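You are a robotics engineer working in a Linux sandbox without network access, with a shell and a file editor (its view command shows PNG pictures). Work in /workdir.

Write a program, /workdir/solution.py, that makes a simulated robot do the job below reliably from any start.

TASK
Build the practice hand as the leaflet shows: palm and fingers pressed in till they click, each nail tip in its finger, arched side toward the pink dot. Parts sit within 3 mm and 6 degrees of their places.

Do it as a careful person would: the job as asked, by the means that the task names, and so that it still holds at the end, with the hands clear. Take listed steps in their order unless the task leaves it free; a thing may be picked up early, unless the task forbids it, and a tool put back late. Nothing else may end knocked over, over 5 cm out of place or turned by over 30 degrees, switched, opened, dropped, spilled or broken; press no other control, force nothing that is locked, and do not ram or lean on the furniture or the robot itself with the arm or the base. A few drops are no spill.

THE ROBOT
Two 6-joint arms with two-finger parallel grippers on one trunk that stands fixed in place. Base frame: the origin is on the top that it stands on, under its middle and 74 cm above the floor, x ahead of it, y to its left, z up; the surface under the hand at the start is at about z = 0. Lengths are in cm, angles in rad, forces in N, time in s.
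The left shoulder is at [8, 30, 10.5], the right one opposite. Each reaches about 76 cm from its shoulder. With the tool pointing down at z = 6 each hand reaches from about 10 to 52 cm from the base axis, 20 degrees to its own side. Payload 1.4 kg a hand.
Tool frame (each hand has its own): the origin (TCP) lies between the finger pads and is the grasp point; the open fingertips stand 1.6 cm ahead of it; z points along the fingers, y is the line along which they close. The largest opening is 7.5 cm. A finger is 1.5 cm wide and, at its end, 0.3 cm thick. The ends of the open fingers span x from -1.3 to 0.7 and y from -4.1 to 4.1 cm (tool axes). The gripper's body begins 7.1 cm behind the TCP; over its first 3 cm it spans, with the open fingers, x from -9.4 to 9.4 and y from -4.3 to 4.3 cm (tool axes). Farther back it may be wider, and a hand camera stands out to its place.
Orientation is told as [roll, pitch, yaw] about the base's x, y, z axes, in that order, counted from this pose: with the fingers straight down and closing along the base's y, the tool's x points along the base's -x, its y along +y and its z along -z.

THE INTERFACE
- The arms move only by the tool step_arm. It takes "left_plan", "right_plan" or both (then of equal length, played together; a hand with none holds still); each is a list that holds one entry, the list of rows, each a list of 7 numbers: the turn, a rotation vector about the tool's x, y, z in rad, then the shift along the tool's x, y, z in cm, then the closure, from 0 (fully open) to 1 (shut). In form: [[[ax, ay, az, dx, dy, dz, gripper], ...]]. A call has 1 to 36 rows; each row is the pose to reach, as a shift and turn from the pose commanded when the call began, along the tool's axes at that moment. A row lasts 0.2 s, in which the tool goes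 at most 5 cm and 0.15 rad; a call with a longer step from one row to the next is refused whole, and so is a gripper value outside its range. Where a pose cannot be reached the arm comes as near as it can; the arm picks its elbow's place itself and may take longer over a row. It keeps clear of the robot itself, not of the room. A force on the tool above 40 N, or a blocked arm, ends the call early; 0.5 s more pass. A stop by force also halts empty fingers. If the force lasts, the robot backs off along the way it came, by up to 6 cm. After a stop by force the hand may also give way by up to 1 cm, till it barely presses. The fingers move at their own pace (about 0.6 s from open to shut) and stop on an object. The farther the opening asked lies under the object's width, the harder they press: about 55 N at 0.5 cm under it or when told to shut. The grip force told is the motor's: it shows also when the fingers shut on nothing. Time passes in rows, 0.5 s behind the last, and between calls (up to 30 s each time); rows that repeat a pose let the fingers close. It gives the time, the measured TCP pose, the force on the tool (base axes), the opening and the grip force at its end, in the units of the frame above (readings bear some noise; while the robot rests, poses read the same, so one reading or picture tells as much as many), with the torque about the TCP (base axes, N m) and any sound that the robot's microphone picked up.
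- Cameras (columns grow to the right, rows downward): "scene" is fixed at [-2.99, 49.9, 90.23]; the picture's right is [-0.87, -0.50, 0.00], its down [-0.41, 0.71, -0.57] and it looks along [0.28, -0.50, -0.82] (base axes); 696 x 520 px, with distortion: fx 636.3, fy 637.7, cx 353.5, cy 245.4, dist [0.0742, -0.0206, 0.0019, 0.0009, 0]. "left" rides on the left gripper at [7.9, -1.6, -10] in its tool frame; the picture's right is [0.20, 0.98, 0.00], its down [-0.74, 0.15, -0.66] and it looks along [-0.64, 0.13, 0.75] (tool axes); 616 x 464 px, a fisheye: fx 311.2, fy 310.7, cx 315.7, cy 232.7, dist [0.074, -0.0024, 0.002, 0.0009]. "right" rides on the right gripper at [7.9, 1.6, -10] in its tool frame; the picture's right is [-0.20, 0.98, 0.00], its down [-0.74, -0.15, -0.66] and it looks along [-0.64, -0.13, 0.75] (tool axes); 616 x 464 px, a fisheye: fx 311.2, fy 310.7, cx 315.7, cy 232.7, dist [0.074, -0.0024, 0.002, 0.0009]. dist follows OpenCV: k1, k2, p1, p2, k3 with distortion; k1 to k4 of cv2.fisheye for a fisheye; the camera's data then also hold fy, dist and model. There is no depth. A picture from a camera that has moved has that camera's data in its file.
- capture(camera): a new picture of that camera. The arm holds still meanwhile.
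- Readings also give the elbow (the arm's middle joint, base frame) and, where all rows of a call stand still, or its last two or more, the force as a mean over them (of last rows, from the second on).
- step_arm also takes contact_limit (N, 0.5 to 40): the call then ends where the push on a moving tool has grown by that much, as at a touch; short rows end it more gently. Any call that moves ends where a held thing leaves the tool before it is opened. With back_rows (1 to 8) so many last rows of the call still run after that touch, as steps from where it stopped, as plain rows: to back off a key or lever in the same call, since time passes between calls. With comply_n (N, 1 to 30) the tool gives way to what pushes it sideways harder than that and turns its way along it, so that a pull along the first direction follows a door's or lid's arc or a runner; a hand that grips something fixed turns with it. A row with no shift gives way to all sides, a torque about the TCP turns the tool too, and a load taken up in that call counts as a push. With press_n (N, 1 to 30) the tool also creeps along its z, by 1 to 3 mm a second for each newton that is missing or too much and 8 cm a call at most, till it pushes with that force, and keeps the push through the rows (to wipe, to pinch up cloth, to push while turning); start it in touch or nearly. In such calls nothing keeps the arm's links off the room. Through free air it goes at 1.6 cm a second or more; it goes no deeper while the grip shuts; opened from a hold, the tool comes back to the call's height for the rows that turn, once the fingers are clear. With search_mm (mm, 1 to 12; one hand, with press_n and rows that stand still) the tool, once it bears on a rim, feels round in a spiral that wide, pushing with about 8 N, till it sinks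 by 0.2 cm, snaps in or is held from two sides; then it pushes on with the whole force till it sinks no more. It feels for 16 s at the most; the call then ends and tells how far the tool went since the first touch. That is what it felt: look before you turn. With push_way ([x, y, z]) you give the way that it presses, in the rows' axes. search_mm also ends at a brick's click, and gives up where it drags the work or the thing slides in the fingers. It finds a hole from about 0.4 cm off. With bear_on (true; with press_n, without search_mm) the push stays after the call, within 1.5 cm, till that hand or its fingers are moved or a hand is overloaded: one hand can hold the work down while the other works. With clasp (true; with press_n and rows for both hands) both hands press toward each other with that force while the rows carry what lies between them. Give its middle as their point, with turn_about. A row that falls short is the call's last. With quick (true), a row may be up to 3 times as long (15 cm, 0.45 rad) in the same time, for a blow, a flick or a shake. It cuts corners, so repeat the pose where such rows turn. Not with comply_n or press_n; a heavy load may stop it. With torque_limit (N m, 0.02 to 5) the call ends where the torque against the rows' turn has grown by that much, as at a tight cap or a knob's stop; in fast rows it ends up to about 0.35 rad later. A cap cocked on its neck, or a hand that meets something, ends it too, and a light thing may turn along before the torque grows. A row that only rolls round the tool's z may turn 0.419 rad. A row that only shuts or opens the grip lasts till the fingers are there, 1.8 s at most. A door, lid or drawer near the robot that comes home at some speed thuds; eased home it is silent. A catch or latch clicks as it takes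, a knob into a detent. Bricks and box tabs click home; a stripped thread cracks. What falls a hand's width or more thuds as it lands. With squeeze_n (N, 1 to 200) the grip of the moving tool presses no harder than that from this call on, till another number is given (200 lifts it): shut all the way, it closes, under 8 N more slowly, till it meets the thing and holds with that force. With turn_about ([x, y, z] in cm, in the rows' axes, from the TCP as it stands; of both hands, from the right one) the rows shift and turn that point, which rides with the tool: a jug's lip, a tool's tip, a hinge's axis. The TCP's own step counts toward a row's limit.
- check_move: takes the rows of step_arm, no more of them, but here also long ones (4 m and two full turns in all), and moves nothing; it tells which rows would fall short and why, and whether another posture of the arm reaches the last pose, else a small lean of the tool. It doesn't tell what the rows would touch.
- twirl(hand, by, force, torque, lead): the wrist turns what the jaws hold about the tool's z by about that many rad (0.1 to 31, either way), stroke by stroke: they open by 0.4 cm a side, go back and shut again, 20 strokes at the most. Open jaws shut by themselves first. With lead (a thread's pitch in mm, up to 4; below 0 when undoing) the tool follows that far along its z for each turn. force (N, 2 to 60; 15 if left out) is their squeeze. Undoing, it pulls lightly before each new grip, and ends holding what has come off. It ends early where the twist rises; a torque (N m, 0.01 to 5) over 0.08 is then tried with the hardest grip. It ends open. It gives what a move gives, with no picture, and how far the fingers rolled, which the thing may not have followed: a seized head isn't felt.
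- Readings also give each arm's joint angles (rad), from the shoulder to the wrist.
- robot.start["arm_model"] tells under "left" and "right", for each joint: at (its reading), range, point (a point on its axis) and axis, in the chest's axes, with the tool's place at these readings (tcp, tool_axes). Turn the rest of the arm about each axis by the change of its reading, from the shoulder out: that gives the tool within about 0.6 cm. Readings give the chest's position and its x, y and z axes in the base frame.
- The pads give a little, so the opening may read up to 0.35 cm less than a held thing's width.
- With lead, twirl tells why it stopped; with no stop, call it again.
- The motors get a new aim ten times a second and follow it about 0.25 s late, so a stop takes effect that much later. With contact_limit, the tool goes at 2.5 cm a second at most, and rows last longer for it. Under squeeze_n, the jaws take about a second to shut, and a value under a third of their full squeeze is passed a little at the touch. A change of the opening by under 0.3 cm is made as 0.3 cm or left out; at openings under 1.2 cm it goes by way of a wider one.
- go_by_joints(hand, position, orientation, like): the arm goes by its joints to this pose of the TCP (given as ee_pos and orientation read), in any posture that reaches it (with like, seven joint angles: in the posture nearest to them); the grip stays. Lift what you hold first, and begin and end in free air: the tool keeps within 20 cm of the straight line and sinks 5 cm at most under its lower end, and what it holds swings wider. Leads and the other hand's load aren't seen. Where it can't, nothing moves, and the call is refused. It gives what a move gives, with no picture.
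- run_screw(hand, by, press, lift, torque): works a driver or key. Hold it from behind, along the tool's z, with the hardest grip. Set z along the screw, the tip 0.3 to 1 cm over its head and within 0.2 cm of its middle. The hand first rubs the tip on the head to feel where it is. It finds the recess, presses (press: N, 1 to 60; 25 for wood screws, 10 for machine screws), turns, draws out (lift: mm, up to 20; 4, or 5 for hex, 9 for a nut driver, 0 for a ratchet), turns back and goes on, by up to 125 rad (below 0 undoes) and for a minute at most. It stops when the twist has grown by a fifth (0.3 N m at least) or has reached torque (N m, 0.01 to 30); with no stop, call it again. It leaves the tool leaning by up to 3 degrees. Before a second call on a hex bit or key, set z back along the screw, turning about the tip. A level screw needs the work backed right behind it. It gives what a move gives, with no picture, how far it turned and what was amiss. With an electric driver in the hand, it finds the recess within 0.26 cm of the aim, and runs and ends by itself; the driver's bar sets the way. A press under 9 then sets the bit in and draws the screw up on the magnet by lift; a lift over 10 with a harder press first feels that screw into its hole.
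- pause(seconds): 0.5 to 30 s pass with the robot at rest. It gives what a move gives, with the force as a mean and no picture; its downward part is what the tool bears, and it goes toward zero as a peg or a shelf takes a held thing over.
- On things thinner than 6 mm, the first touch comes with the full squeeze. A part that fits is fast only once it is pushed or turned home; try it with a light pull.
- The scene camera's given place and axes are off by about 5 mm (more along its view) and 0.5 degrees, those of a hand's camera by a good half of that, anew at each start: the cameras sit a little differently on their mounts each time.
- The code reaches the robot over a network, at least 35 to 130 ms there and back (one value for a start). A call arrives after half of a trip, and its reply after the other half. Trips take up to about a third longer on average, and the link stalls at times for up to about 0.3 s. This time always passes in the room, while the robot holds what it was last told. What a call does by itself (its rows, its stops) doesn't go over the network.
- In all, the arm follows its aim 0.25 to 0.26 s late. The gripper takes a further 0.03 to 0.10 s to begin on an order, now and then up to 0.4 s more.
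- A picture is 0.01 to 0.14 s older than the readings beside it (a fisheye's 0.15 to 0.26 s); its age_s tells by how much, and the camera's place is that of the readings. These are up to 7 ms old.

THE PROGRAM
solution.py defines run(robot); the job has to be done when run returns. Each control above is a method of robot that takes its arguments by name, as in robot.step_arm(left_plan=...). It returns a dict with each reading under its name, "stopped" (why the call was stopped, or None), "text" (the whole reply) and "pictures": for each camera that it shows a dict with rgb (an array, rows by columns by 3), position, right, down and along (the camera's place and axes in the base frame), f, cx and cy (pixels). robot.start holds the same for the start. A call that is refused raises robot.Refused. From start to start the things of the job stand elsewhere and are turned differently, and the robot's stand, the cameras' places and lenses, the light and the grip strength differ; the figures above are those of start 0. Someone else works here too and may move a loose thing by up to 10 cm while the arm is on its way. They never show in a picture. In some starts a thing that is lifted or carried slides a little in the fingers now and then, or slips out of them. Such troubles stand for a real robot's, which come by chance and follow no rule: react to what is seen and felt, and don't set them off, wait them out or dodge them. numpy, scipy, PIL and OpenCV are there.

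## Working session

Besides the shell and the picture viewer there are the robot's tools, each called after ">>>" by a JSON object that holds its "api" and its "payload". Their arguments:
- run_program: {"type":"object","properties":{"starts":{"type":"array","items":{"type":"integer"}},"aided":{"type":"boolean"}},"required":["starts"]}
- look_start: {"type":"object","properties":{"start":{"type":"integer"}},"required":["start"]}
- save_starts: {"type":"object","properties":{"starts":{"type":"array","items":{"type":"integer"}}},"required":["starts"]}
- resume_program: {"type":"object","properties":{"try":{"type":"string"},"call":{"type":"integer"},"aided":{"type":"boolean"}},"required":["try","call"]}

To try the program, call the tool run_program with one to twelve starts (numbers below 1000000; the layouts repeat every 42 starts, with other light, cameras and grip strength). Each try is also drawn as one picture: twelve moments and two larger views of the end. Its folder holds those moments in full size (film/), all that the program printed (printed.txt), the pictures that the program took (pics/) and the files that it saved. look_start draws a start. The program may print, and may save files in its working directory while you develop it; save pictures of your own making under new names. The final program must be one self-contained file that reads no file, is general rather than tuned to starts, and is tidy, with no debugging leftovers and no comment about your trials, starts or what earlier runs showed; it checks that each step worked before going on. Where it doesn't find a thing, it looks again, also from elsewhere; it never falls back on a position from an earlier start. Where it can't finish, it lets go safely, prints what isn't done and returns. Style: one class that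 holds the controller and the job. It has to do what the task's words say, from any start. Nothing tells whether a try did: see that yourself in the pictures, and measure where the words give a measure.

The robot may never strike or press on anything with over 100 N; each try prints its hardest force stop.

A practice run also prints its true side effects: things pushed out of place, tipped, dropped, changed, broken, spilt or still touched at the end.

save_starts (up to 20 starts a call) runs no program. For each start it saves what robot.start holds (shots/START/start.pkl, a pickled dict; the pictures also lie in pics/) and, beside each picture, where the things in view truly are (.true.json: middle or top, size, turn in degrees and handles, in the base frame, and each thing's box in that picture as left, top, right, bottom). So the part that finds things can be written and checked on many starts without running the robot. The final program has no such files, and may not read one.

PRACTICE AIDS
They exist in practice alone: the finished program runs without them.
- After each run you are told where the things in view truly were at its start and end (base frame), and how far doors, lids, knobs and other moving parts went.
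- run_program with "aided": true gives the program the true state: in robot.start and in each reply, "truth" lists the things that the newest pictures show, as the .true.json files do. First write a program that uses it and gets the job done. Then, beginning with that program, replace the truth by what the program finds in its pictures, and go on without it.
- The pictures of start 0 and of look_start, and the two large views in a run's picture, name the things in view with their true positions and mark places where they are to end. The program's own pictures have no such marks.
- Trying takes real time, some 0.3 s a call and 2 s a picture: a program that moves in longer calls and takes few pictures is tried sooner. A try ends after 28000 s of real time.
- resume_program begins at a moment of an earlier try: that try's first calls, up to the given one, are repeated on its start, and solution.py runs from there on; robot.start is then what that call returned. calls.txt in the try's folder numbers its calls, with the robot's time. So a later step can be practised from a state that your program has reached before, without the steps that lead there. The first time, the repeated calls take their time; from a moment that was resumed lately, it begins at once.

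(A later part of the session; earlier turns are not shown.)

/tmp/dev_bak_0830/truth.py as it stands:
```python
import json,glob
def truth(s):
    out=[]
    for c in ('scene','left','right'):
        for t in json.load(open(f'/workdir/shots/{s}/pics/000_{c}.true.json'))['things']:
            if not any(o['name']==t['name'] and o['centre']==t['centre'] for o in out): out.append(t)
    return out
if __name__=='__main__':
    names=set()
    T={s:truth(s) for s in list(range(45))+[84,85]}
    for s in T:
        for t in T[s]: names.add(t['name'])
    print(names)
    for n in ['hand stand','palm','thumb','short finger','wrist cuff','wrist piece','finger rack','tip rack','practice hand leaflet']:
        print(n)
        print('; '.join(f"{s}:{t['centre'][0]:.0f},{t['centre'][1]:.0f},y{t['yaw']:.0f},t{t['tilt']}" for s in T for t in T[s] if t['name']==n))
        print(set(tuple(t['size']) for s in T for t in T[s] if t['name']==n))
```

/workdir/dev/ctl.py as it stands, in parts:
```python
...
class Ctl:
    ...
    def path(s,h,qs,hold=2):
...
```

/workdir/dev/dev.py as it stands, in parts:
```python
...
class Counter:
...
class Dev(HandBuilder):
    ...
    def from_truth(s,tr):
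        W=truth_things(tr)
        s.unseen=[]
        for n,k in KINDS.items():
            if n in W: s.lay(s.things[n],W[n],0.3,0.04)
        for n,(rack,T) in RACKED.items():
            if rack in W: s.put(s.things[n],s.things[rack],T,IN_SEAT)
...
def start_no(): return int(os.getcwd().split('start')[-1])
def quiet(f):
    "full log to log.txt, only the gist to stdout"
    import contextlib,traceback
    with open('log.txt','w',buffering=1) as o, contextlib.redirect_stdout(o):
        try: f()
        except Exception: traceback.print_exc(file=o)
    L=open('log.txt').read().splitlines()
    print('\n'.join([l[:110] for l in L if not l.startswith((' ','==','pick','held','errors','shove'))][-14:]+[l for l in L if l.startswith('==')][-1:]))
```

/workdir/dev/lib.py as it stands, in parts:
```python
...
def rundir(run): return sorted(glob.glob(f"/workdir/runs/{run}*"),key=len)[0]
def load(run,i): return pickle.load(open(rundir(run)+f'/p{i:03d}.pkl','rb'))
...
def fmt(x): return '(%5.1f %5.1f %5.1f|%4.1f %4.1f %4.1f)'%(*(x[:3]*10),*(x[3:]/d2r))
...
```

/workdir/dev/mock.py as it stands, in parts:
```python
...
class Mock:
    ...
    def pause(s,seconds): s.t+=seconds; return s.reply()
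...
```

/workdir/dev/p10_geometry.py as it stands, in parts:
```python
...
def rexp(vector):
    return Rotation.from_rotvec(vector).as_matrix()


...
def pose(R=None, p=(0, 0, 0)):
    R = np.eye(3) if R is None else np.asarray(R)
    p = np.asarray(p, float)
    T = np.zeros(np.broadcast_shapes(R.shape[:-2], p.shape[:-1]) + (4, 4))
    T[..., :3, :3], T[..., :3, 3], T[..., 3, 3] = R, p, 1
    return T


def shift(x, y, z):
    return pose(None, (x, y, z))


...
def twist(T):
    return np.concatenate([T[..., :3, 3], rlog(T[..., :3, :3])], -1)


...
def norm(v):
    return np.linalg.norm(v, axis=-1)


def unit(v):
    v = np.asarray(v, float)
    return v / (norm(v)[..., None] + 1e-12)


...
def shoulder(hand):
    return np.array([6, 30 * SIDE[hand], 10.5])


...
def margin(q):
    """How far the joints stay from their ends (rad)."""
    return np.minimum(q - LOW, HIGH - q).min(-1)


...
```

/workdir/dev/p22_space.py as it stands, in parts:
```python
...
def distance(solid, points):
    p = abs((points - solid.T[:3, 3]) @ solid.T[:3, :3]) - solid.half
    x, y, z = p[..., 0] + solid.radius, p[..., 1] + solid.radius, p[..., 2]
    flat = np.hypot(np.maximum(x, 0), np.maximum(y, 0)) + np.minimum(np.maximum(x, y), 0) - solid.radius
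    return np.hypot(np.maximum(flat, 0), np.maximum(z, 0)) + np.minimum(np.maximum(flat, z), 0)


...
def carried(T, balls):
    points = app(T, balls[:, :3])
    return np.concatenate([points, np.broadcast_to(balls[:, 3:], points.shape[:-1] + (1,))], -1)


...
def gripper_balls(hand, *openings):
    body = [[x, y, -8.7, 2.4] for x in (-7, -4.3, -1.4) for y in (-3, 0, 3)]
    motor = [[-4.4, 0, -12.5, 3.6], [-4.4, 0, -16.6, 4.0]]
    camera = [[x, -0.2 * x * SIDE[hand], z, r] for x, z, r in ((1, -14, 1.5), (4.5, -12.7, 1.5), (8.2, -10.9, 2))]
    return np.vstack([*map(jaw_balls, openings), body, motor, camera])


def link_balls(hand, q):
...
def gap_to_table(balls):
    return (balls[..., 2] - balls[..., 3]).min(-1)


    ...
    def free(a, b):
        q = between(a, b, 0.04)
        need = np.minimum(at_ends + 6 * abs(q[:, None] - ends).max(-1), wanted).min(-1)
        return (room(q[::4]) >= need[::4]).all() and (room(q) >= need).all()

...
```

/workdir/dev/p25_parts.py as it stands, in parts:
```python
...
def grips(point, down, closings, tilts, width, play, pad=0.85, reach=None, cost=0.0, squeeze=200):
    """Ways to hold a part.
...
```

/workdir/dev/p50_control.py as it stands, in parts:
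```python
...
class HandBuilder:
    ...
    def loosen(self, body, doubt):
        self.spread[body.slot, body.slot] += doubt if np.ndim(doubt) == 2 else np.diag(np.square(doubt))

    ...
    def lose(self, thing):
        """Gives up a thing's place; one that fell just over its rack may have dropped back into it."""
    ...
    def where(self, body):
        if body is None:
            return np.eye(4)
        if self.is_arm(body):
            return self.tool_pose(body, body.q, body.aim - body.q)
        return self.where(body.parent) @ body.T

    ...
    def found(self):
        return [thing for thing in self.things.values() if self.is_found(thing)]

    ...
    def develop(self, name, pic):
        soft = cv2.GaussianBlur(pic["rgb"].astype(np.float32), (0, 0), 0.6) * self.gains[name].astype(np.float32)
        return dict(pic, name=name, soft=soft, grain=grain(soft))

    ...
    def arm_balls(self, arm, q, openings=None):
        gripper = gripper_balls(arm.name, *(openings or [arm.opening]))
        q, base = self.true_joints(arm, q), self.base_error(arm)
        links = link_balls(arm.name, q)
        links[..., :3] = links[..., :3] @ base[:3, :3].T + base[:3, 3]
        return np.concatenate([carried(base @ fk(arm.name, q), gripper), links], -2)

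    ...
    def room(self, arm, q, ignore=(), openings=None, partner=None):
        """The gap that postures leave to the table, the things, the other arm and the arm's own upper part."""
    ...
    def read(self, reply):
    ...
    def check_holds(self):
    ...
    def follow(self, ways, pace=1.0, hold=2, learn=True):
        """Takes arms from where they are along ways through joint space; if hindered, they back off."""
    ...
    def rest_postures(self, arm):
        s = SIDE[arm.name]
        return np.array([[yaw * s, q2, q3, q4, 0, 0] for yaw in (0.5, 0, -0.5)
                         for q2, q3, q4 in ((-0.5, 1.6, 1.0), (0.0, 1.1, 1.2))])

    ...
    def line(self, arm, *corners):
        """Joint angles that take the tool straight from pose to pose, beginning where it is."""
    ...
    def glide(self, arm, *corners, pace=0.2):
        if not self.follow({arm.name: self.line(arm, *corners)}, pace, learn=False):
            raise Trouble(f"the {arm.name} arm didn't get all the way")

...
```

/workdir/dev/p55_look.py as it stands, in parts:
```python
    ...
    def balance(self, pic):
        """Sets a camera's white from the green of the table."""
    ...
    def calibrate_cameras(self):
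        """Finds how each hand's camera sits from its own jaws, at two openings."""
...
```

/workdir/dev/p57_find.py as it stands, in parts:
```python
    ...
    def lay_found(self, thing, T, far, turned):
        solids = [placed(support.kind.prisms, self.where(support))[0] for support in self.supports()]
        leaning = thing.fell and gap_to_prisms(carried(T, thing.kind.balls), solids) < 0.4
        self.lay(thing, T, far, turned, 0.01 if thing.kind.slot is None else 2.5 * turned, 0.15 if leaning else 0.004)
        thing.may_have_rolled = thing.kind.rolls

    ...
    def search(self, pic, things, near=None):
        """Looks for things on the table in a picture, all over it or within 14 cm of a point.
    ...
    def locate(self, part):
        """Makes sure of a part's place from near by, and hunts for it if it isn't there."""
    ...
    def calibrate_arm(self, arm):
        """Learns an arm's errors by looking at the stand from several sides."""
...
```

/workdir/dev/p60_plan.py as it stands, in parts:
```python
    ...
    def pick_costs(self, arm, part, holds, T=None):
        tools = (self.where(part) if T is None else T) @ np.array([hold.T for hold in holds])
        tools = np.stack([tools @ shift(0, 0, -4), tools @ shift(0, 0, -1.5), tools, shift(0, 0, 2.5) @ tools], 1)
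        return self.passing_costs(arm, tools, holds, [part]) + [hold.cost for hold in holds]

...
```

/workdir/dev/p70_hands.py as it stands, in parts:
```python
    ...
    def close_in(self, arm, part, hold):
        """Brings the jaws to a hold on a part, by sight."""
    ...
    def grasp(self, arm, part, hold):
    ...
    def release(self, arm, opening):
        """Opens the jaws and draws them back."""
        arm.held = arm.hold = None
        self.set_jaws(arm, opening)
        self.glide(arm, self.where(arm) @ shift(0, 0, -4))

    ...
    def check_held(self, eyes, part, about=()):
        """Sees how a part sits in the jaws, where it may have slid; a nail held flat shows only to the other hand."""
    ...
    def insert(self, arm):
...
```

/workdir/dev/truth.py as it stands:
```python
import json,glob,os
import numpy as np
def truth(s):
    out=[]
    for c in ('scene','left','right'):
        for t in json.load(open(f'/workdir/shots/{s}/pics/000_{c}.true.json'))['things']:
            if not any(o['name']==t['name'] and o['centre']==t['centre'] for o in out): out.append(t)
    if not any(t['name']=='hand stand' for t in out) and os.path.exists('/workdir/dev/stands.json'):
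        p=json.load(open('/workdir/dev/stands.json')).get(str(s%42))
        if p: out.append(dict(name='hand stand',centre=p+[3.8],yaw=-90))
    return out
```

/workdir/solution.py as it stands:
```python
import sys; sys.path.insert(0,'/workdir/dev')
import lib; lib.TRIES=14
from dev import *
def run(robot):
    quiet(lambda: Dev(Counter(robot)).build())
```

View /workdir/out/a.png

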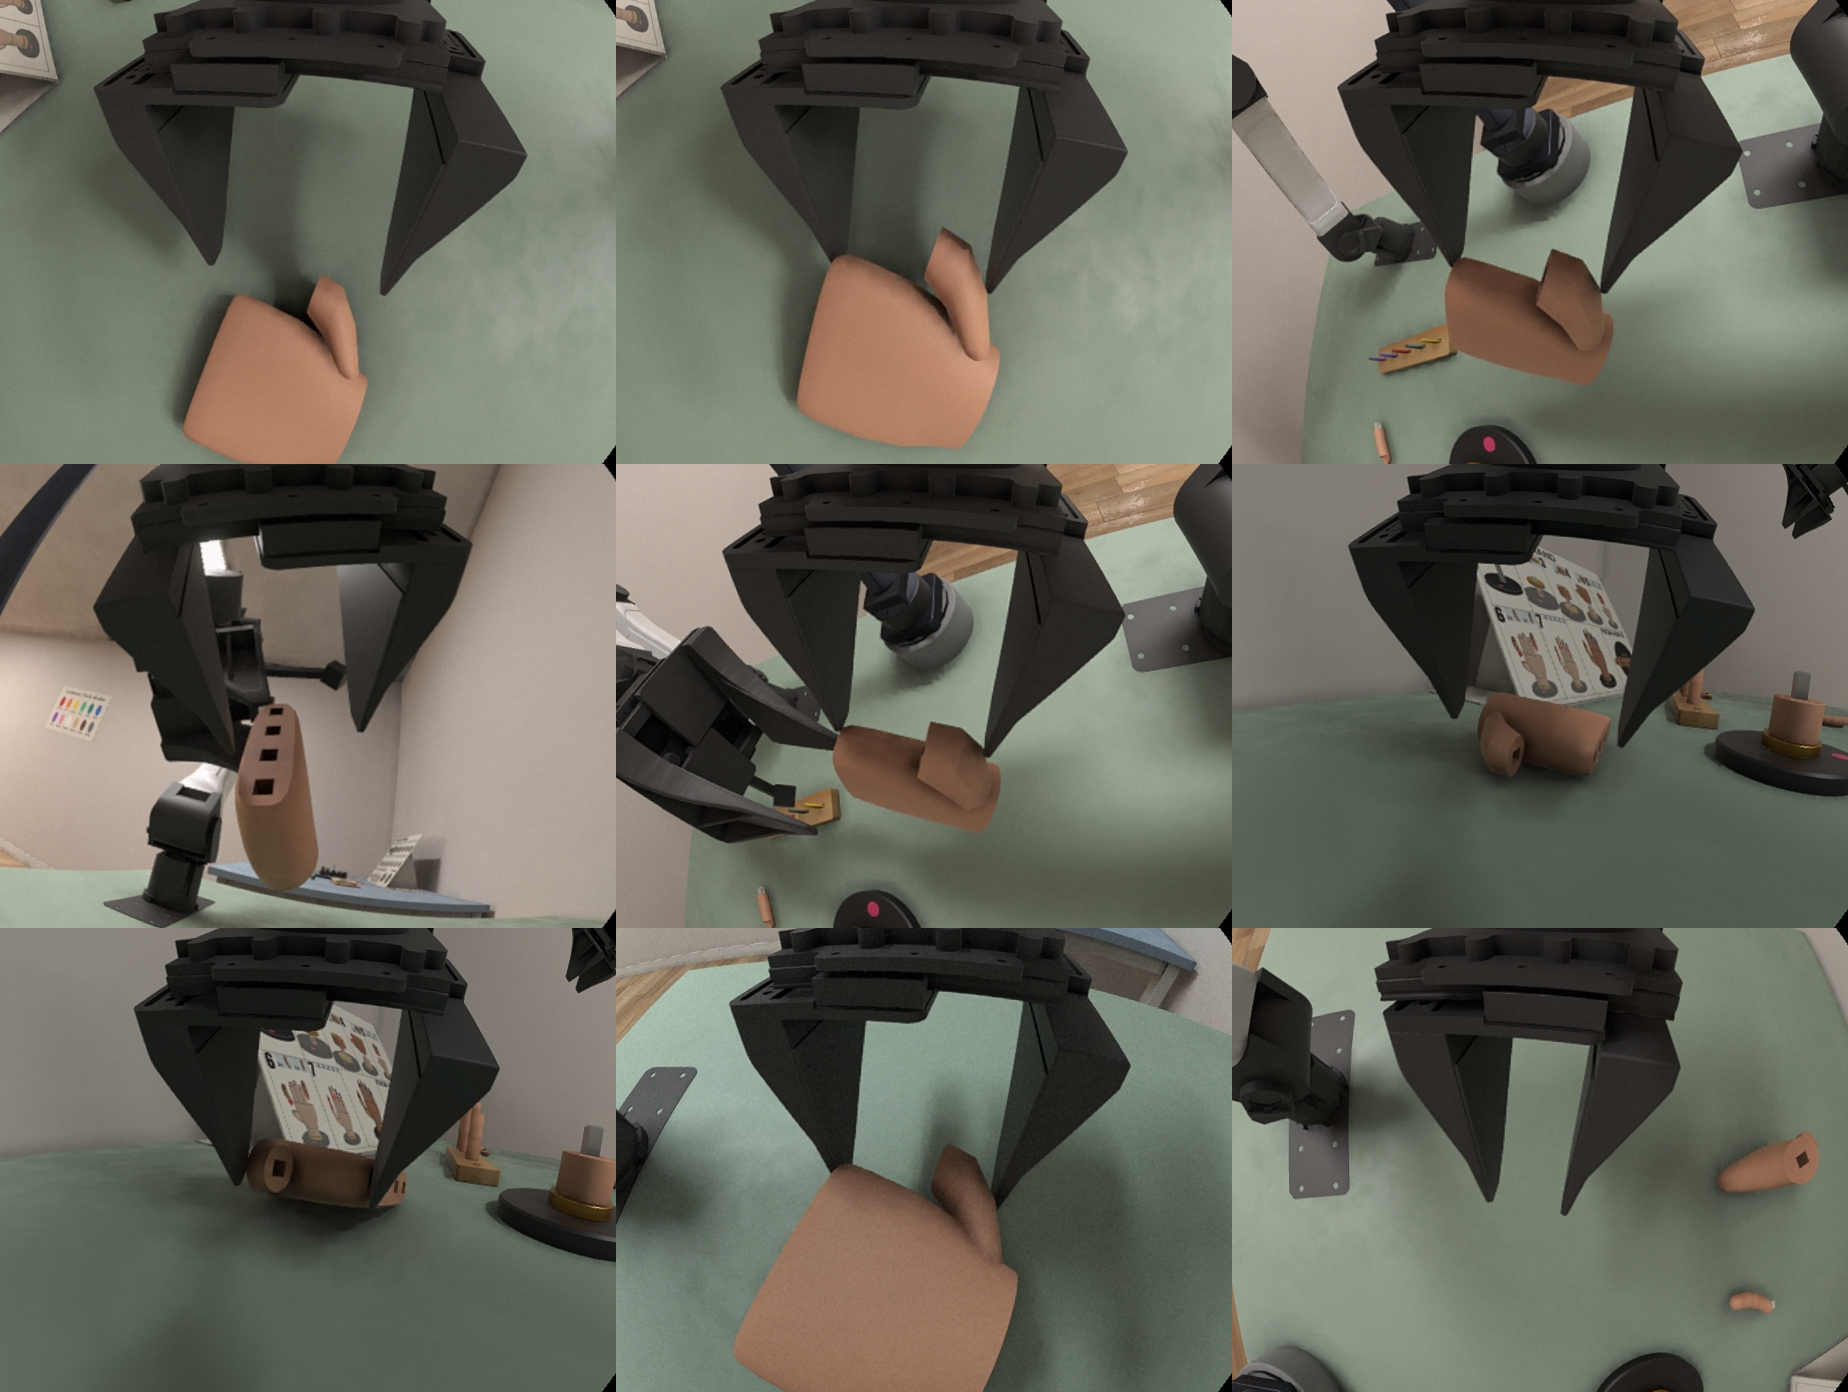

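```bash
cd /workdir/dev; cat lib.py ed.py | head -50; cat > g3.py <<'E'
import sys; sys.path.insert(0,'/workdir/dev')
from dev import *
def holds(th,xs,pad,sq,tilts):
    zs=np.interp(xs,[-5.675,-4.67,-2.93],[2,1.3,.55]); xt=xs+(8-zs)*np.tan(th); inward,_,across=ry(th).T
    M=np.array([(xs+xt)/2,0,(zs+8)/2]); w=(8-zs)/np.cos(th)
    return grips(M-0.7*inward,inward,(across,-across),[t*k for t in tilts for k in (1,-1)],w-0.08,1.5,pad,0.7,squeeze=sq)
SETS=dict(A=(0.2,-4.96,0.75,35),B=(0.3,-5.05,0.4,35),C=(0.25,-4.55,0.4,35),D=(0.25,-4.55,0.4,200),E=(0.3,-5.05,0.4,200),F=(0.14,-4.4,0.4,35))
def job(robot):
    s=Dev(Counter(robot)); s.snapping=False
    for hand in SIDE: s.balance(s.develop(hand,s.lenses[hand]))
    s.follow({hand: np.vstack([s.line(arm, shift(-3, 0, 5) @ s.where(arm)), s.rest_postures(arm)[0]]) for hand, arm in s.arms.items()})
    s.calibrate_cameras(); s.from_truth(truth(start_no()%42)); palm=s.things['palm']
    for t in s.found():
        if t.parent is None: s.loosen(t,[1,1,.01,.001,.001,.05])
    s.calibrate_arm(min(s.arms.values(),key=lambda a:norm(shoulder(a.name)-palm.T[:3,3])))
    order=[(k,t) for t in ((90,),(60,)) for k in SETS]; np.random.default_rng(start_no()).shuffle(order)
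    for key,tilts in order:
        H=holds(*SETS[key],tilts)
        try:
            s.locate(palm)
            costs={h:s.pick_costs(a,palm,H) for h,a in s.arms.items()}; h=min(costs,key=lambda h:costs[h].min()); arm=s.arms[h]
            if not np.isfinite(costs[h].min()): print('R',key,tilts,'no hold'); continue
            hold=H[costs[h].argmin()]; s.close_in(arm,palm,hold); T0=s.where(arm); P0=s.where(palm); s.grasp(arm,palm,hold); G=palm.T.copy(); ws=[arm.opening]; out=''
            try:
                s.glide(arm,shift(0,0,1.6)@T0,pace=0.1); s.glide(arm,shift(0,0,4)@T0); ws.append(arm.opening); s.check_held([arm],palm); d0=twist(inv(G)@palm.T); out+=fmt(d0)
                U=shift(0,0,4)@T0
                s.follow({h:np.vstack([s.line(arm,shift(0,0,5)@U,U@pose(rz(0.3)),shift(0,0,5)@U,U)])},1.0,learn=False); ws.append(arm.opening)
                s.read(s.robot.pause(seconds=15)); ws.append(arm.opening); s.check_holds(); s.check_held([arm],palm); out+=fmt(twist(inv(G)@palm.T))
                s.glide(arm,T0); s.lay_found(palm,P0,0.4,0.05); palm.sure=False; s.release(arm,7.5)
            except Trouble as t:
                out+=' '+str(t)
                if arm.held is not None: s.glide(arm,T0); s.lose(palm); s.release(arm,7.5)
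            print('R',key,tilts,'%.2f'%hold.width,np.round(ws,2),out)
        except Trouble as t: print('R',key,tilts,t)
def run(robot):
    quiet(lambda: job(robot))
E
sed -i "s/def quiet(f):/def quiet(f,keep=14):/" dev.py; sed -i "s/'errors','shove'))\]\[-14:\]/'errors','shove','R '))][-keep:]/" dev.py; cp g3.py ../solution.py
```

```text
import os; os.environ["OMP_NUM_THREADS"]=os.environ["OPENBLAS_NUM_THREADS"]="1"
# dev: everything of the final program plus helpers
import glob,pickle,time,sys,os
import linecache
_src=''.join(open(f).read() for f in sorted(glob.glob('/workdir/dev/p[0-9][0-9]_*.py')))
linecache.cache['all']=(len(_src),None,_src.splitlines(True),'all'); exec(compile(_src,'all','exec'))
np.set_printoptions(precision=3,suppress=True,linewidth=200)
NS=SimpleNamespace; d2r=np.pi/180
def rundir(run): return sorted(glob.glob(f"/workdir/runs/{run}*"),key=len)[0]
def load(run,i): return pickle.load(open(rundir(run)+f'/p{i:03d}.pkl','rb'))
def sheet(ims,cols):
    h=max(i.shape[0] for i in ims); w=max(i.shape[1] for i in ims); rows=-(-len(ims)//cols); S=np.zeros((rows*h,cols*w,3),np.uint8)
    for k,i in enumerate(ims): S[k//cols*h:k//cols*h+i.shape[0],k%cols*w:k%cols*w+i.shape[1]]=i
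    return S
def show(ims,cols,name='a'): cv2.imwrite(f'/workdir/out/{name}.png',sheet(ims,cols))
def draw(pic,items=(),size=400,box=None,text='',pad=12,dots=True,rad=12):
    im=(255*(pic['rgb'][:,:,::-1]/255.)**0.75).astype(np.uint8); P=[]
    for it in items:
        if it.pic is not pic and it.pic['rgb'] is not pic['rgb']: continue
        if hasattr(it,'points') and len(it.points.point): P.append((project(pic,app(it.T,it.points.local)),misfit(it,0.8)[1]))
        elif not hasattr(it,'points'):
            p=seen_outline(it,2.5); P.append((p.pixel,np.full(len(p.pixel),-1)))
    if box is None:
        uv=np.vstack([p for p,_ in P]) if P and sum(len(p) for p,_ in P) else np.array([[0,0],[im.shape[1],im.shape[0]]]); box=np.r_[uv.min(0)-pad,uv.max(0)+pad]
    box=np.clip(np.array(box).astype(int),0,[im.shape[1],im.shape[0]]*2); sc=size/max(box[2]-box[0],box[3]-box[1],1)
    im=cv2.resize(im[box[1]:box[3],box[0]:box[2]],None,fx=sc,fy=sc,interpolation=cv2.INTER_CUBIC)
    for uv,w in P if dots else ():
        for p,a in zip(uv,w): cv2.circle(im,tuple(np.rint(((p-box[:2]+.5)*sc-.5)*16).astype(int)),rad,(0,255,0) if a>0.5 else (0,0,255) if a>=0 else (255,255,0),-1,cv2.LINE_AA,4)
    im=im[::-1,::-1].copy() if pic['model']=='fisheye' else im
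    cv2.putText(im,text,(3,14),0,0.45,(0,255,255),1); return im
def fmt(x): return '(%5.1f %5.1f %5.1f|%4.1f %4.1f %4.1f)'%(*(x[:3]*10),*(x[3:]/d2r))
def camera_pose(pic):
    return pose(rexp(rlog(np.transpose([pic["right"], pic["down"], pic["along"]]))), pic["position"])


def sub(f,a,b,n=1):
    f='/workdir/dev/'+f; s=open(f).read(); assert s.count(a)>=1,(f,a); open(f,'w').write(s.replace(a,b) if n==0 else s.replace(a,b,n))
def cut(f,a,b,new):
    "replace from the start of a up to the start of b (None: the end)"
    f='/workdir/dev/'+f; s=open(f).read(); i=s.index(a); j=len(s) if b is None else s.index(b,i); open(f,'w').write(s[:i]+new+s[j:])
```

>>> {"api": "run_program", "payload": {"starts": [92,101,102,104], "aided": true}}

```text
start 92: the program ran to its end; ended at 185 s after 100 calls; force stops 0; side effects: none; picture: runs/035_start92/film.png
truly, at the start (base frame, cm): wrist cuff middle [29.5, 32.9, 0.5], turned 168.0 degrees; wrist piece middle [9.5, 14.3, 1.5], turned -92.0 degrees; yellow nail tip middle [21.4, -15.1, 2.2], turned -72.0 degrees; purple nail tip middle [25.5, -28.1, 2.2], turned -72.0 degrees; teal nail tip middle [22.4, -18.4, 2.2], turned -72.0 degrees; blue nail tip middle [24.5, -24.8, 2.2], turned -72.0 degrees; red nail tip middle [23.5, -21.6, 2.2], turned -72.0 degrees; palm middle [49.4, 19.7, 1.7], turned 39.0 degrees; long finger middle [51.2, -33.3, 5.3], turned -74.0 degrees; medium finger middle [47.7, -21.2, 4.8], turned -74.0 degrees; medium finger middle [50.1, -29.3, 4.8], turned -74.0 degrees; short finger middle [38.7, -27.1, 0.9], turned -55.0 degrees; thumb middle [48.9, 3.6, 0.9], turned -98.0 degrees; finger rack middle [48.9, -25.2, 0.9], turned -74.0 degrees; tip rack middle [23.5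, -21.6, 0.7], turned -72.0 degrees; practice hand leaflet middle [67.4, -29.5, 13.3], turned -87.0 degrees
truly, at the end (base frame, cm): wrist cuff middle [29.5, 32.9, 0.5], turned 168.0 degrees; wrist piece middle [9.5, 14.3, 1.5], turned -92.0 degrees; yellow nail tip middle [21.4, -15.1, 2.2], turned -72.0 degrees; purple nail tip middle [25.5, -28.1, 2.2], turned -72.0 degrees; teal nail tip middle [22.4, -18.4, 2.2], turned -72.0 degrees; blue nail tip middle [24.5, -24.8, 2.2], turned -72.0 degrees; red nail tip middle [23.5, -21.6, 2.2], turned -72.0 degrees; palm middle [49.5, 20.9, 1.7], turned 17.0 degrees; long finger middle [51.2, -33.3, 5.3], turned -74.0 degrees; medium finger middle [47.7, -21.2, 4.8], turned -74.0 degrees; medium finger middle [50.1, -29.3, 4.8], turned -74.0 degrees; short finger middle [38.7, -27.1, 0.9], turned -55.0 degrees; thumb middle [48.9, 3.6, 0.9], turned -98.0 degrees; hand stand middle [36.0, -5.0, 3.8], turned -90.0 degrees; tip rack middle [23.5, -21.6, 0.7], turned -72.0 degrees; finger rack middle [48.9, -25.2, 0.9], turned -74.0 degrees

start 101: the program ran to its end; ended at 98 s after 61 calls; force stops 0; side effects: none; picture: runs/035_start101/film.png
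truly, at the start (base frame, cm): wrist cuff middle [21.7, -1.9, 0.5], turned 23.0 degrees; wrist piece middle [24.8, 19.9, 1.5], turned 150.0 degrees; palm middle [53.1, 5.0, 1.7], turned -77.0 degrees; long finger middle [48.0, -33.4, 5.3], turned -79.0 degrees; medium finger middle [45.5, -21.0, 4.8], turned -79.0 degrees; medium finger middle [47.1, -29.3, 4.8], turned -79.0 degrees; short finger middle [46.2, -45.6, 0.9], turned 68.0 degrees; thumb middle [24.0, -31.6, 0.9], turned -77.0 degrees; finger rack middle [46.3, -25.2, 0.9], turned -79.0 degrees; hand stand middle [36.0, -5.0, 3.8], turned -90.0 degrees; tip rack middle [16.9, -17.7, 0.7], turned -77.0 degrees; practice hand leaflet middle [68.9, -27.1, 13.3], turned -96.0 degrees
truly, at the end (base frame, cm): wrist cuff middle [21.7, -1.9, 0.5], turned 23.0 degrees; yellow nail tip middle [15.3, -11.0, 2.2], turned -77.0 degrees; teal nail tip middle [16.1, -14.3, 2.2], turned -77.0 degrees; red nail tip middle [16.9, -17.7, 2.2], turned -77.0 degrees; palm middle [53.1, 5.0, 1.7], turned -77.0 degrees; long finger middle [48.0, -33.4, 5.3], turned -79.0 degrees; medium finger middle [45.5, -21.0, 4.8], turned -79.0 degrees; medium finger middle [47.1, -29.3, 4.8], turned -79.0 degrees; short finger middle [46.2, -45.6, 0.9], turned 68.0 degrees; thumb middle [24.0, -31.6, 0.9], turned -77.0 degrees; hand stand middle [36.0, -5.0, 3.8], turned -90.0 degrees; finger rack middle [46.3, -25.2, 0.9], turned -79.0 degrees; practice hand leaflet middle [68.9, -27.1, 13.3], turned -96.0 degrees; tip rack middle [16.9, -17.7, 0.7], turned -77.0 degrees

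start 102: the program ran to its end; ended at 743 s after 303 calls; force stops 0; side effects: none; picture: runs/035_start102/film.png
truly, at the start (base frame, cm): wrist cuff middle [43.2, 8.2, 0.5], turned 86.0 degrees; wrist piece middle [54.4, 4.9, 1.5], turned -1.0 degrees; yellow nail tip middle [30.0, -16.2, 2.2], turned -86.0 degrees; purple nail tip middle [31.0, -29.7, 2.2], turned -86.0 degrees; teal nail tip middle [30.3, -19.6, 2.2], turned -86.0 degrees; blue nail tip middle [30.8, -26.3, 2.2], turned -86.0 degrees; red nail tip middle [30.5, -22.9, 2.2], turned -86.0 degrees; palm middle [29.5, 25.7, 1.7], turned -106.0 degrees; long finger middle [44.1, -38.6, 5.3], turned -68.0 degrees; medium finger middle [39.5, -26.9, 4.8], turned -68.0 degrees; medium finger middle [42.6, -34.7, 4.8], turned -68.0 degrees; short finger middle [17.2, -10.2, 0.9], turned -28.0 degrees; thumb middle [23.7, 5.3, 0.9], turned -115.0 degrees; finger rack middle [41.0, -30.8, 0.9], turned -68.0 degrees; tip rack middle [30.5, -22.9, 0.7], turned -86.0 degrees; practice hand leaflet middle [61.2, -36.0, 13.3], turned -86.0 degrees
truly, at the end (base frame, cm): wrist cuff middle [43.2, 8.2, 0.5], turned 86.0 degrees; purple nail tip middle [31.0, -29.7, 2.2], turned -86.0 degrees; palm middle [28.1, 25.7, 1.7], turned -96.0 degrees; long finger middle [44.1, -38.6, 5.3], turned -68.0 degrees; medium finger middle [39.5, -26.9, 4.8], turned -68.0 degrees; medium finger middle [42.6, -34.7, 4.8], turned -68.0 degrees; thumb middle [23.7, 5.3, 0.9], turned -115.0 degrees; finger rack middle [41.0, -30.8, 0.9], turned -68.0 degrees; tip rack middle [30.5, -22.9, 0.7], turned -86.0 degrees; practice hand leaflet middle [61.2, -36.0, 13.3], turned -86.0 degrees

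start 104: the program ran to its end; ended at 107 s after 67 calls; force stops 0; side effects: none; picture: runs/035_start104/film.png
truly, at the start (base frame, cm): wrist cuff middle [53.2, 9.3, 0.5], turned -69.0 degrees; wrist piece middle [38.4, 8.2, 1.5], turned 105.0 degrees; yellow nail tip middle [26.7, -23.2, 2.2], turned -100.0 degrees; purple nail tip middle [24.3, -36.5, 2.2], turned -100.0 degrees; teal nail tip middle [26.1, -26.5, 2.2], turned -100.0 degrees; blue nail tip middle [24.9, -33.2, 2.2], turned -100.0 degrees; red nail tip middle [25.5, -29.9, 2.2], turned -100.0 degrees; palm middle [13.2, -15.7, 1.7], turned -44.0 degrees; long finger middle [34.8, -36.0, 5.3], turned -108.0 degrees; medium finger middle [38.6, -24.0, 4.8], turned -108.0 degrees; medium finger middle [36.0, -32.0, 4.8], turned -108.0 degrees; short finger middle [45.0, -31.4, 0.9], turned -177.0 degrees; thumb middle [37.7, -44.9, 0.9], turned 83.0 degrees; finger rack middle [37.3, -28.0, 0.9], turned -108.0 degrees; tip rack middle [25.5, -29.9, 0.7], turned -100.0 degrees; practice hand leaflet middle [62.0, -32.3, 13.3], turned -84.0 degrees
truly, at the end (base frame, cm): wrist cuff middle [53.2, 9.3, 0.5], turned -69.0 degrees; wrist piece middle [38.4, 8.2, 1.5], turned 105.0 degrees; yellow nail tip middle [26.7, -23.2, 2.2], turned -100.0 degrees; purple nail tip middle [24.3, -36.5, 2.2], turned -100.0 degrees; teal nail tip middle [26.1, -26.5, 2.2], turned -100.0 degrees; blue nail tip middle [24.9, -33.2, 2.2], turned -100.0 degrees; red nail tip middle [25.5, -29.9, 2.2], turned -100.0 degrees; palm middle [13.2, -15.7, 1.7], turned -44.0 degrees; long finger middle [34.8, -36.0, 5.3], turned -108.0 degrees; medium finger middle [38.6, -24.0, 4.8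], turned -108.0 degrees; medium finger middle [36.0, -32.0, 4.8], turned -108.0 degrees; short finger middle [45.0, -31.4, 0.9], turned -177.0 degrees; thumb middle [37.7, -44.9, 0.9], turned 83.0 degrees; hand stand middle [31.0, -5.0, 3.8], turned -90.0 degrees; tip rack middle [25.5, -29.9, 0.7], turned -100.0 degrees; finger rack middle [37.3, -28.0, 0.9], turned -108.0 degrees
```

```bash
cd /workdir/runs; for s in 92 101 102 104; do echo $s; grep "^R " 035_start$s/log.txt | cut -c1-190; done
```

```text
92
R E (90,) 6.66 [6.64 6.64 6.53 6.53] ( -0.6   1.6   0.2| 0.1  0.3  0.2)( -1.8   0.5  -2.4| 0.1  3.6 -0.9)
R A (60,) 6.55 [6.56 6.51] ( -2.5 -22.6   0.7|-4.9 -0.3 -26.6) the palm slipped out of the left hand
R A (90,) no hold
R B (60,) no hold
R B (90,) no hold
R C (90,) no hold
R F (60,) no hold
R E (60,) no hold
R C (60,) no hold
R D (90,) no hold
R F (90,) no hold
R D (60,) no hold
101
R D (90,) no hold
R F (60,) no hold
R D (60,) no hold
R B (60,) no hold
R B (90,) no hold
R C (60,) no hold
R A (90,) no hold
R F (90,) no hold
R E (90,) no hold
R E (60,) no hold
R A (60,) no hold
R C (90,) no hold
102
R E (60,) 6.66 [6.62 6.22 6.22 6.22] (  5.2  -4.1  -2.2| 0.1  0.1 -7.4)(  5.2  -5.2  -2.3|-0.2  0.2 -8.4)
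R B (60,) 6.66 [6.66 6.62 6.62 6.59] ( -2.9 -20.5  -1.0|-6.3  2.3 -22.3)( -5.2 -27.5  -0.5|-8.5  2.5 -30.2)
R C (90,) 6.89 [6.85 6.85 6.85 6.85] ( -1.1   0.0  -0.4| 0.1  0.6 -0.2)( -1.0  -0.2  -0.4|-0.1  0.6 -0.5)
R C (60,) 6.89 [6.73 6.73 6.73 6.73] ( -0.6  -0.3  -0.8|-0.3  0.7 -0.5)( -0.6  -2.0  -0.9|-0.8  0.8 -2.2)
R B (90,) 6.66 [6.62 6.62 6.62 6.62] ( -0.9   0.5  -0.5| 0.2  1.2 -0.1)( -0.9   0.3  -0.5| 0.1  1.2 -0.3)
R A (90,) 6.55 [6.55 6.55 6.55 6.55] ( -0.4   0.9  -0.6| 0.2  0.9  0.7)( -0.3   0.8  -0.6| 0.1  0.8  0.5)
R A (60,) 6.55 [6.51 6.51 6.51 6.47] ( -1.3   0.5  -0.3| 0.2  0.7 -0.9)( -4.6 -25.0   0.6|-5.2  0.1 -29.6)
R F (60,) 6.80 [6.7 6.7 6.7 6.7] ( -0.5   0.1  -0.8| 0.1  0.8 -0.4)( -0.3  -1.0  -0.9|-0.2  0.7 -1.5)
R D (90,) 6.89 [6.85 6.85 6.85 6.85] ( -0.1   0.5  -0.1| 0.3 -0.3  0.4)( -0.1   0.4  -0.1| 0.2 -0.3  0.3)
R F (90,) 6.80 [6.73 6.73 6.73 6.73] (  0.5   0.4  -0.6| 0.2  0.3  0.1)(  0.6   0.4  -0.6| 0.3  0.3 -0.1)
R D (60,) 6.89 [6.73 6.73 6.73 6.73] ( -0.6   0.2  -0.8| 0.1  0.9 -0.5)( -0.6  -0.1  -0.9| 0.1  1.0 -0.9)
R E (90,) 6.66 [6.59 6.59 6.59 6.59] ( -1.5   0.7  -1.6| 0.1  2.9 -0.1)( -1.5   0.5  -1.7| 0.1  3.0 -0.2)
104
R A (60,) no hold
R E (90,) no hold
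R B (90,) no hold
R F (90,) no hold
R E (60,) no hold
R F (60,) no hold
R B (60,) no hold
R A (90,) no hold
R C (60,) no hold
R C (90,) no hold
R D (90,) no hold
R D (60,) no hold
```

```bash
cd /workdir/dev; cat > b1.py <<'E'
import sys; sys.path.insert(0,'/workdir/dev')
from dev import *
def job(robot):
    s=Dev(Counter(robot)); s.snapping=False; rng=np.random.default_rng(start_no()); out=[]; s.unseen=[]
    s.follow({hand: np.vstack([s.line(arm, shift(-3, 0, 5) @ s.where(arm)), s.rest_postures(arm)[0]]) for hand, arm in s.arms.items()})
    for n in range(420):
        hand=('left','right')[n%2]; arm=s.arms[hand]
        while 1:
            R=rexp(np.c_[rng.normal(0,0.6,(400,2)),np.zeros(400)])@rz(rng.uniform(-np.pi,np.pi,400))@DOWN
            T=pose(R,rng.uniform([4,-24,1],[20,24,12],(400,3))); T=T[:]
            d=unit(np.c_[rng.uniform(.3,1,400),rng.uniform(-.5,.5,400),rng.uniform(0,1,400)])
            W=pose(None,d[:,None]*np.linspace(12,0,21)[:,None])@T[:,None]; q=ik(hand,W)
            k=np.flatnonzero(margin(q).min(1)>0.05)
            k=[i for i in k if gap_to_table(s.arm_balls(arm,q[i])).min()>0.2 and s.room(arm,q[i,0],partner=NOBODY)>2.9 and s.room(arm,q[i,-1],partner=NOBODY)<1]
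            if k: break
        i=k[0]; qs=np.vstack([np.linspace(arm.aim,q[i,0],7)[1:-1],q[i]]); st=twist(inv(fk(hand,arm.aim))@fk(hand,qs))
        try: r=robot.check_move(**{hand+'_plan':[np.c_[st[:,3:],st[:,:3],np.zeros(len(st))].tolist()]})
        except robot.Refused as e: print('R refused',e); continue
        out.append((hand,qs,r['text'],{k:v for k,v in r.items() if k not in('truth','pictures','text')}))
        if n<3: print('T',r['text'][:300])
    pickle.dump(out,open('body.pkl','wb'))
def run(robot):
    quiet(lambda: job(robot))
E
cp b1.py ../solution.py
```

```text
(no output)
```

>>> {"api": "run_program", "payload": {"starts": [86], "aided": true}}

```text
start 86: the program ran to its end; ended at 127 s after 423 calls; force stops 0; side effects: none; picture: runs/036_start86/film.png
truly, at the start (base frame, cm): wrist cuff middle [30.5, 12.2, 0.5], turned -114.0 degrees; wrist piece middle [30.5, 23.8, 1.5], turned 114.0 degrees; yellow nail tip middle [23.6, -16.5, 2.2], turned -92.0 degrees; purple nail tip middle [23.1, -30.1, 2.2], turned -92.0 degrees; teal nail tip middle [23.5, -19.9, 2.2], turned -92.0 degrees; blue nail tip middle [23.3, -26.7, 2.2], turned -92.0 degrees; red nail tip middle [23.4, -23.3, 2.2], turned -92.0 degrees; palm middle [10.3, 15.5, 1.7], turned -6.0 degrees; long finger middle [45.3, -23.1, 5.3], turned -85.0 degrees; medium finger middle [44.3, -10.5, 4.8], turned -85.0 degrees; medium finger middle [45.0, -18.9, 4.8], turned -85.0 degrees; short finger middle [47.2, 3.3, 0.9], turned 84.0 degrees; thumb middle [34.4, -42.9, 0.9], turned 104.0 degrees; finger rack middle [44.7, -14.7, 0.9], turned -85.0 degrees; practice hand leaflet middle [60.3, -30.6, 13.3], turned -89.0 degrees; tip rack middle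 [23.4, -23.3, 0.7], turned -92.0 degrees
truly, at the end (base frame, cm): wrist cuff middle [30.5, 12.2, 0.5], turned -114.0 degrees; wrist piece middle [30.5, 23.8, 1.5], turned 114.0 degrees; purple nail tip middle [23.1, -30.1, 2.2], turned -92.0 degrees; blue nail tip middle [23.3, -26.7, 2.2], turned -92.0 degrees; palm middle [10.3, 15.5, 1.7], turned -6.0 degrees; long finger middle [45.3, -23.1, 5.3], turned -85.0 degrees; medium finger middle [44.3, -10.5, 4.8], turned -85.0 degrees; short finger middle [47.2, 3.3, 0.9], turned 84.0 degrees; thumb middle [34.4, -42.9, 0.9], turned 104.0 degrees; tip rack middle [23.4, -23.3, 0.7], turned -92.0 degrees; practice hand leaflet middle [60.3, -30.6, 13.3], turned -89.0 degrees
T left hand would fall short: row 17, 18, 19, 20, 21, 22, 23, 24, 25, 26 (row 17: the arm would meet the robot
T every row is in reach
T every row is in reach
```

```bash
cd /workdir/dev; cat > b2.py <<'E'
from lib import *
D=pickle.load(open(rundir('036')+'/body.pkl','rb'))
print(D[0][2]); 
import collections
def balls(hand,q): return np.concatenate([carried(fk(hand,q),gripper_balls(hand,7.5)),link_balls(hand,q)],-2)
names=['jaw']*JAW_BALLS+['body']*9+['mot0','mot1','cam0','cam1','cam2']+['up%d'%i for i in range(6)]+['fork']*2+['fo%d'%i for i in range(6)]+['wr0','wr1']
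FN=['trunk','mast','plateR','plateL','baseR','baseL']
def gaps(hand,q):
    B=balls(hand,q); out={}
    for fn,f in zip(FN,FIXTURES):
        g=distance(f,B[:,:3])-B[:,3]
        for n,x in zip(names,g):
            if n in('up0','up1'): continue
            out[n,fn]=min(out.get((n,fn),99),x)
    up=B[-16:-10]
    for i,b in enumerate(up):
        g=norm(B[:,:3]-b[:3])-B[:,3]-b[3]
        for n,x in list(zip(names,g))[:-16]+list(zip(names,g))[-3:]: out[n,'up%d'%min(i,2)]=min(out.get((n,'up%d'%min(i,2)),99),x)
    return out
hit=collections.defaultdict(list); free=collections.defaultdict(list); why=collections.Counter()
for hand,qs,text,_ in D:
    m=re.search(r'\(row (\d+): ([^;]*)',text); first=int(m.group(1))-1 if m else len(qs); why[m and m.group(2)]+=1
    if first<=5: continue
    if m and 'body' in m.group(2):
        g=gaps(hand,qs[first]); k=min(g,key=g.get); hit[k[0],k[1].rstrip('LR')].append(round(g[k],1))
    g=gaps(hand,qs[first-1]); k=min(g,key=g.get); free[k[0],k[1].rstrip('LR')].append(round(g[k],1))
print(why)
for k in sorted(set(hit)|set(free)): print(k,'hit',sorted(map(float,hit[k]))[::-1][:12],len(hit[k]),'free',sorted(map(float,free[k]))[:6],len(free[k]))
E
python b2.py
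```

```text
left hand would fall short: row 17, 18, 19, 20, 21, 22, 23, 24, 25, 26 (row 17: the arm would meet the robot's body; short by 0.8 cm and 0.0 rad; no clear posture reaches the last pose from here; it does with the tool turned by [0.244, -0.017, 0.07] rad about the base axes)
Counter({None: 200, "the arm would meet the robot's body": 168, 'joint 4 at its end (1 is at the shoulder)': 34, 'joint 6 at its end (1 is at the shoulder)': 9, 'the arm would meet the other arm': 8, 'joint 4, 6 at its end (1 is at the shoulder)': 1})
('body', 'mast') hit [0.7] 1 free [0.9] 1
('body', 'trunk') hit [-1.7] 1 free [-1.4, -1.2, -1.1, -1.0, -0.9, -0.5] 17
('body', 'up0') hit [2.2, 0.2, -0.6, -1.4, -1.6, -2.0] 6 free [-1.4, -1.1, -1.0, -0.7, -0.2, 0.5] 9
('cam1', 'trunk') hit [-0.7] 1 free [-0.4, 0.0, 0.6] 3
('cam1', 'up0') hit [-1.8] 1 free [-1.3, -0.0, 2.6] 3
('cam2', 'mast') hit [0.2, 0.0, -0.1, -0.2, -0.2, -0.4, -0.5, -0.6, -0.6, -0.7, -1.1, -1.4] 12 free [-1.2, -1.0, -1.0, -0.8, -0.8, -0.4] 28
('cam2', 'plate') hit [] 0 free [1.5, 8.2] 2
('cam2', 'trunk') hit [-0.4, -0.7, -0.8, -0.9, -1.3, -1.7, -2.6] 7 free [-2.3, -1.5, -1.4, -1.4, -1.2, -1.0] 43
('cam2', 'up0') hit [1.7, -0.2, -1.0, -1.1, -1.3, -1.5, -1.6, -1.6, -1.7, -1.8, -1.9, -2.2] 12 free [-1.7, -1.4, -1.3, -1.3, -1.2, -1.2] 34
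('cam2', 'up1') hit [2.1, -0.1, -0.3, -0.4, -0.4, -0.4, -0.5, -0.8, -0.9, -1.0] 10 free [-0.6, -0.5, -0.4, -0.1, 0.1, 0.1] 14
('cam2', 'up2') hit [-0.8] 1 free [-0.6, -0.5, 0.2] 3
('fo2', 'mast') hit [] 0 free [0.5] 1
('fo3', 'mast') hit [] 0 free [0.6] 1
('fo4', 'mast') hit [] 0 free [5.5] 1
('fo5', 'mast') hit [-0.4, -0.4] 2 free [0.1, 0.1, 0.7, 0.8, 1.2, 1.7] 6
('fork', 'mast') hit [] 0 free [-0.7, 5.3] 2
('jaw', 'base') hit [] 0 free [3.4, 3.7, 5.0] 3
('jaw', 'mast') hit [0.6, 0.1, 0.0, -0.2, -0.2, -0.5] 6 free [-0.0, 0.1, 0.3, 0.6, 0.6, 1.0] 6
('jaw', 'plate') hit [3.9, 3.1, 2.7, 2.1, 1.9, 1.8, 1.8] 7 free [0.8, 1.2, 2.1, 2.2, 2.3, 2.4] 13
('jaw', 'trunk') hit [0.5, 0.3, 0.2, 0.1, -0.2, -0.3, -0.3, -0.4, -0.4, -0.4, -0.4, -0.5] 46 free [-2.0, -1.7, -1.6, -1.6, -1.6, -1.6] 102
('jaw', 'up0') hit [1.5, 1.1, 0.3, 0.1, 0.0, -0.6, -0.9, -1.0, -1.0, -1.1, -1.2, -1.3] 36 free [-1.4, -1.4, -1.4, -1.3, -1.3, -1.3] 52
('mot1', 'mast') hit [0.1, -0.7, -1.3, -1.4] 4 free [-1.0, -0.1, 0.5, 0.6, 1.3, 1.3] 6
('mot1', 'trunk') hit [] 0 free [2.0, 3.9] 2
('mot1', 'up0') hit [-1.8] 1 free [-1.2, -0.9, -0.2, 0.6] 4
('up2', 'base') hit [] 0 free [7.6] 1
('wr0', 'mast') hit [-0.2, -0.4, -0.8, -1.0, -1.0, -1.1, -1.4, -1.5, -1.5, -1.5, -1.7, -1.8] 13 free [-1.4, -1.4, -1.2, -1.0, -0.8, -0.8] 15
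('wr0', 'trunk') hit [0.2] 1 free [0.5, 0.5] 2
```

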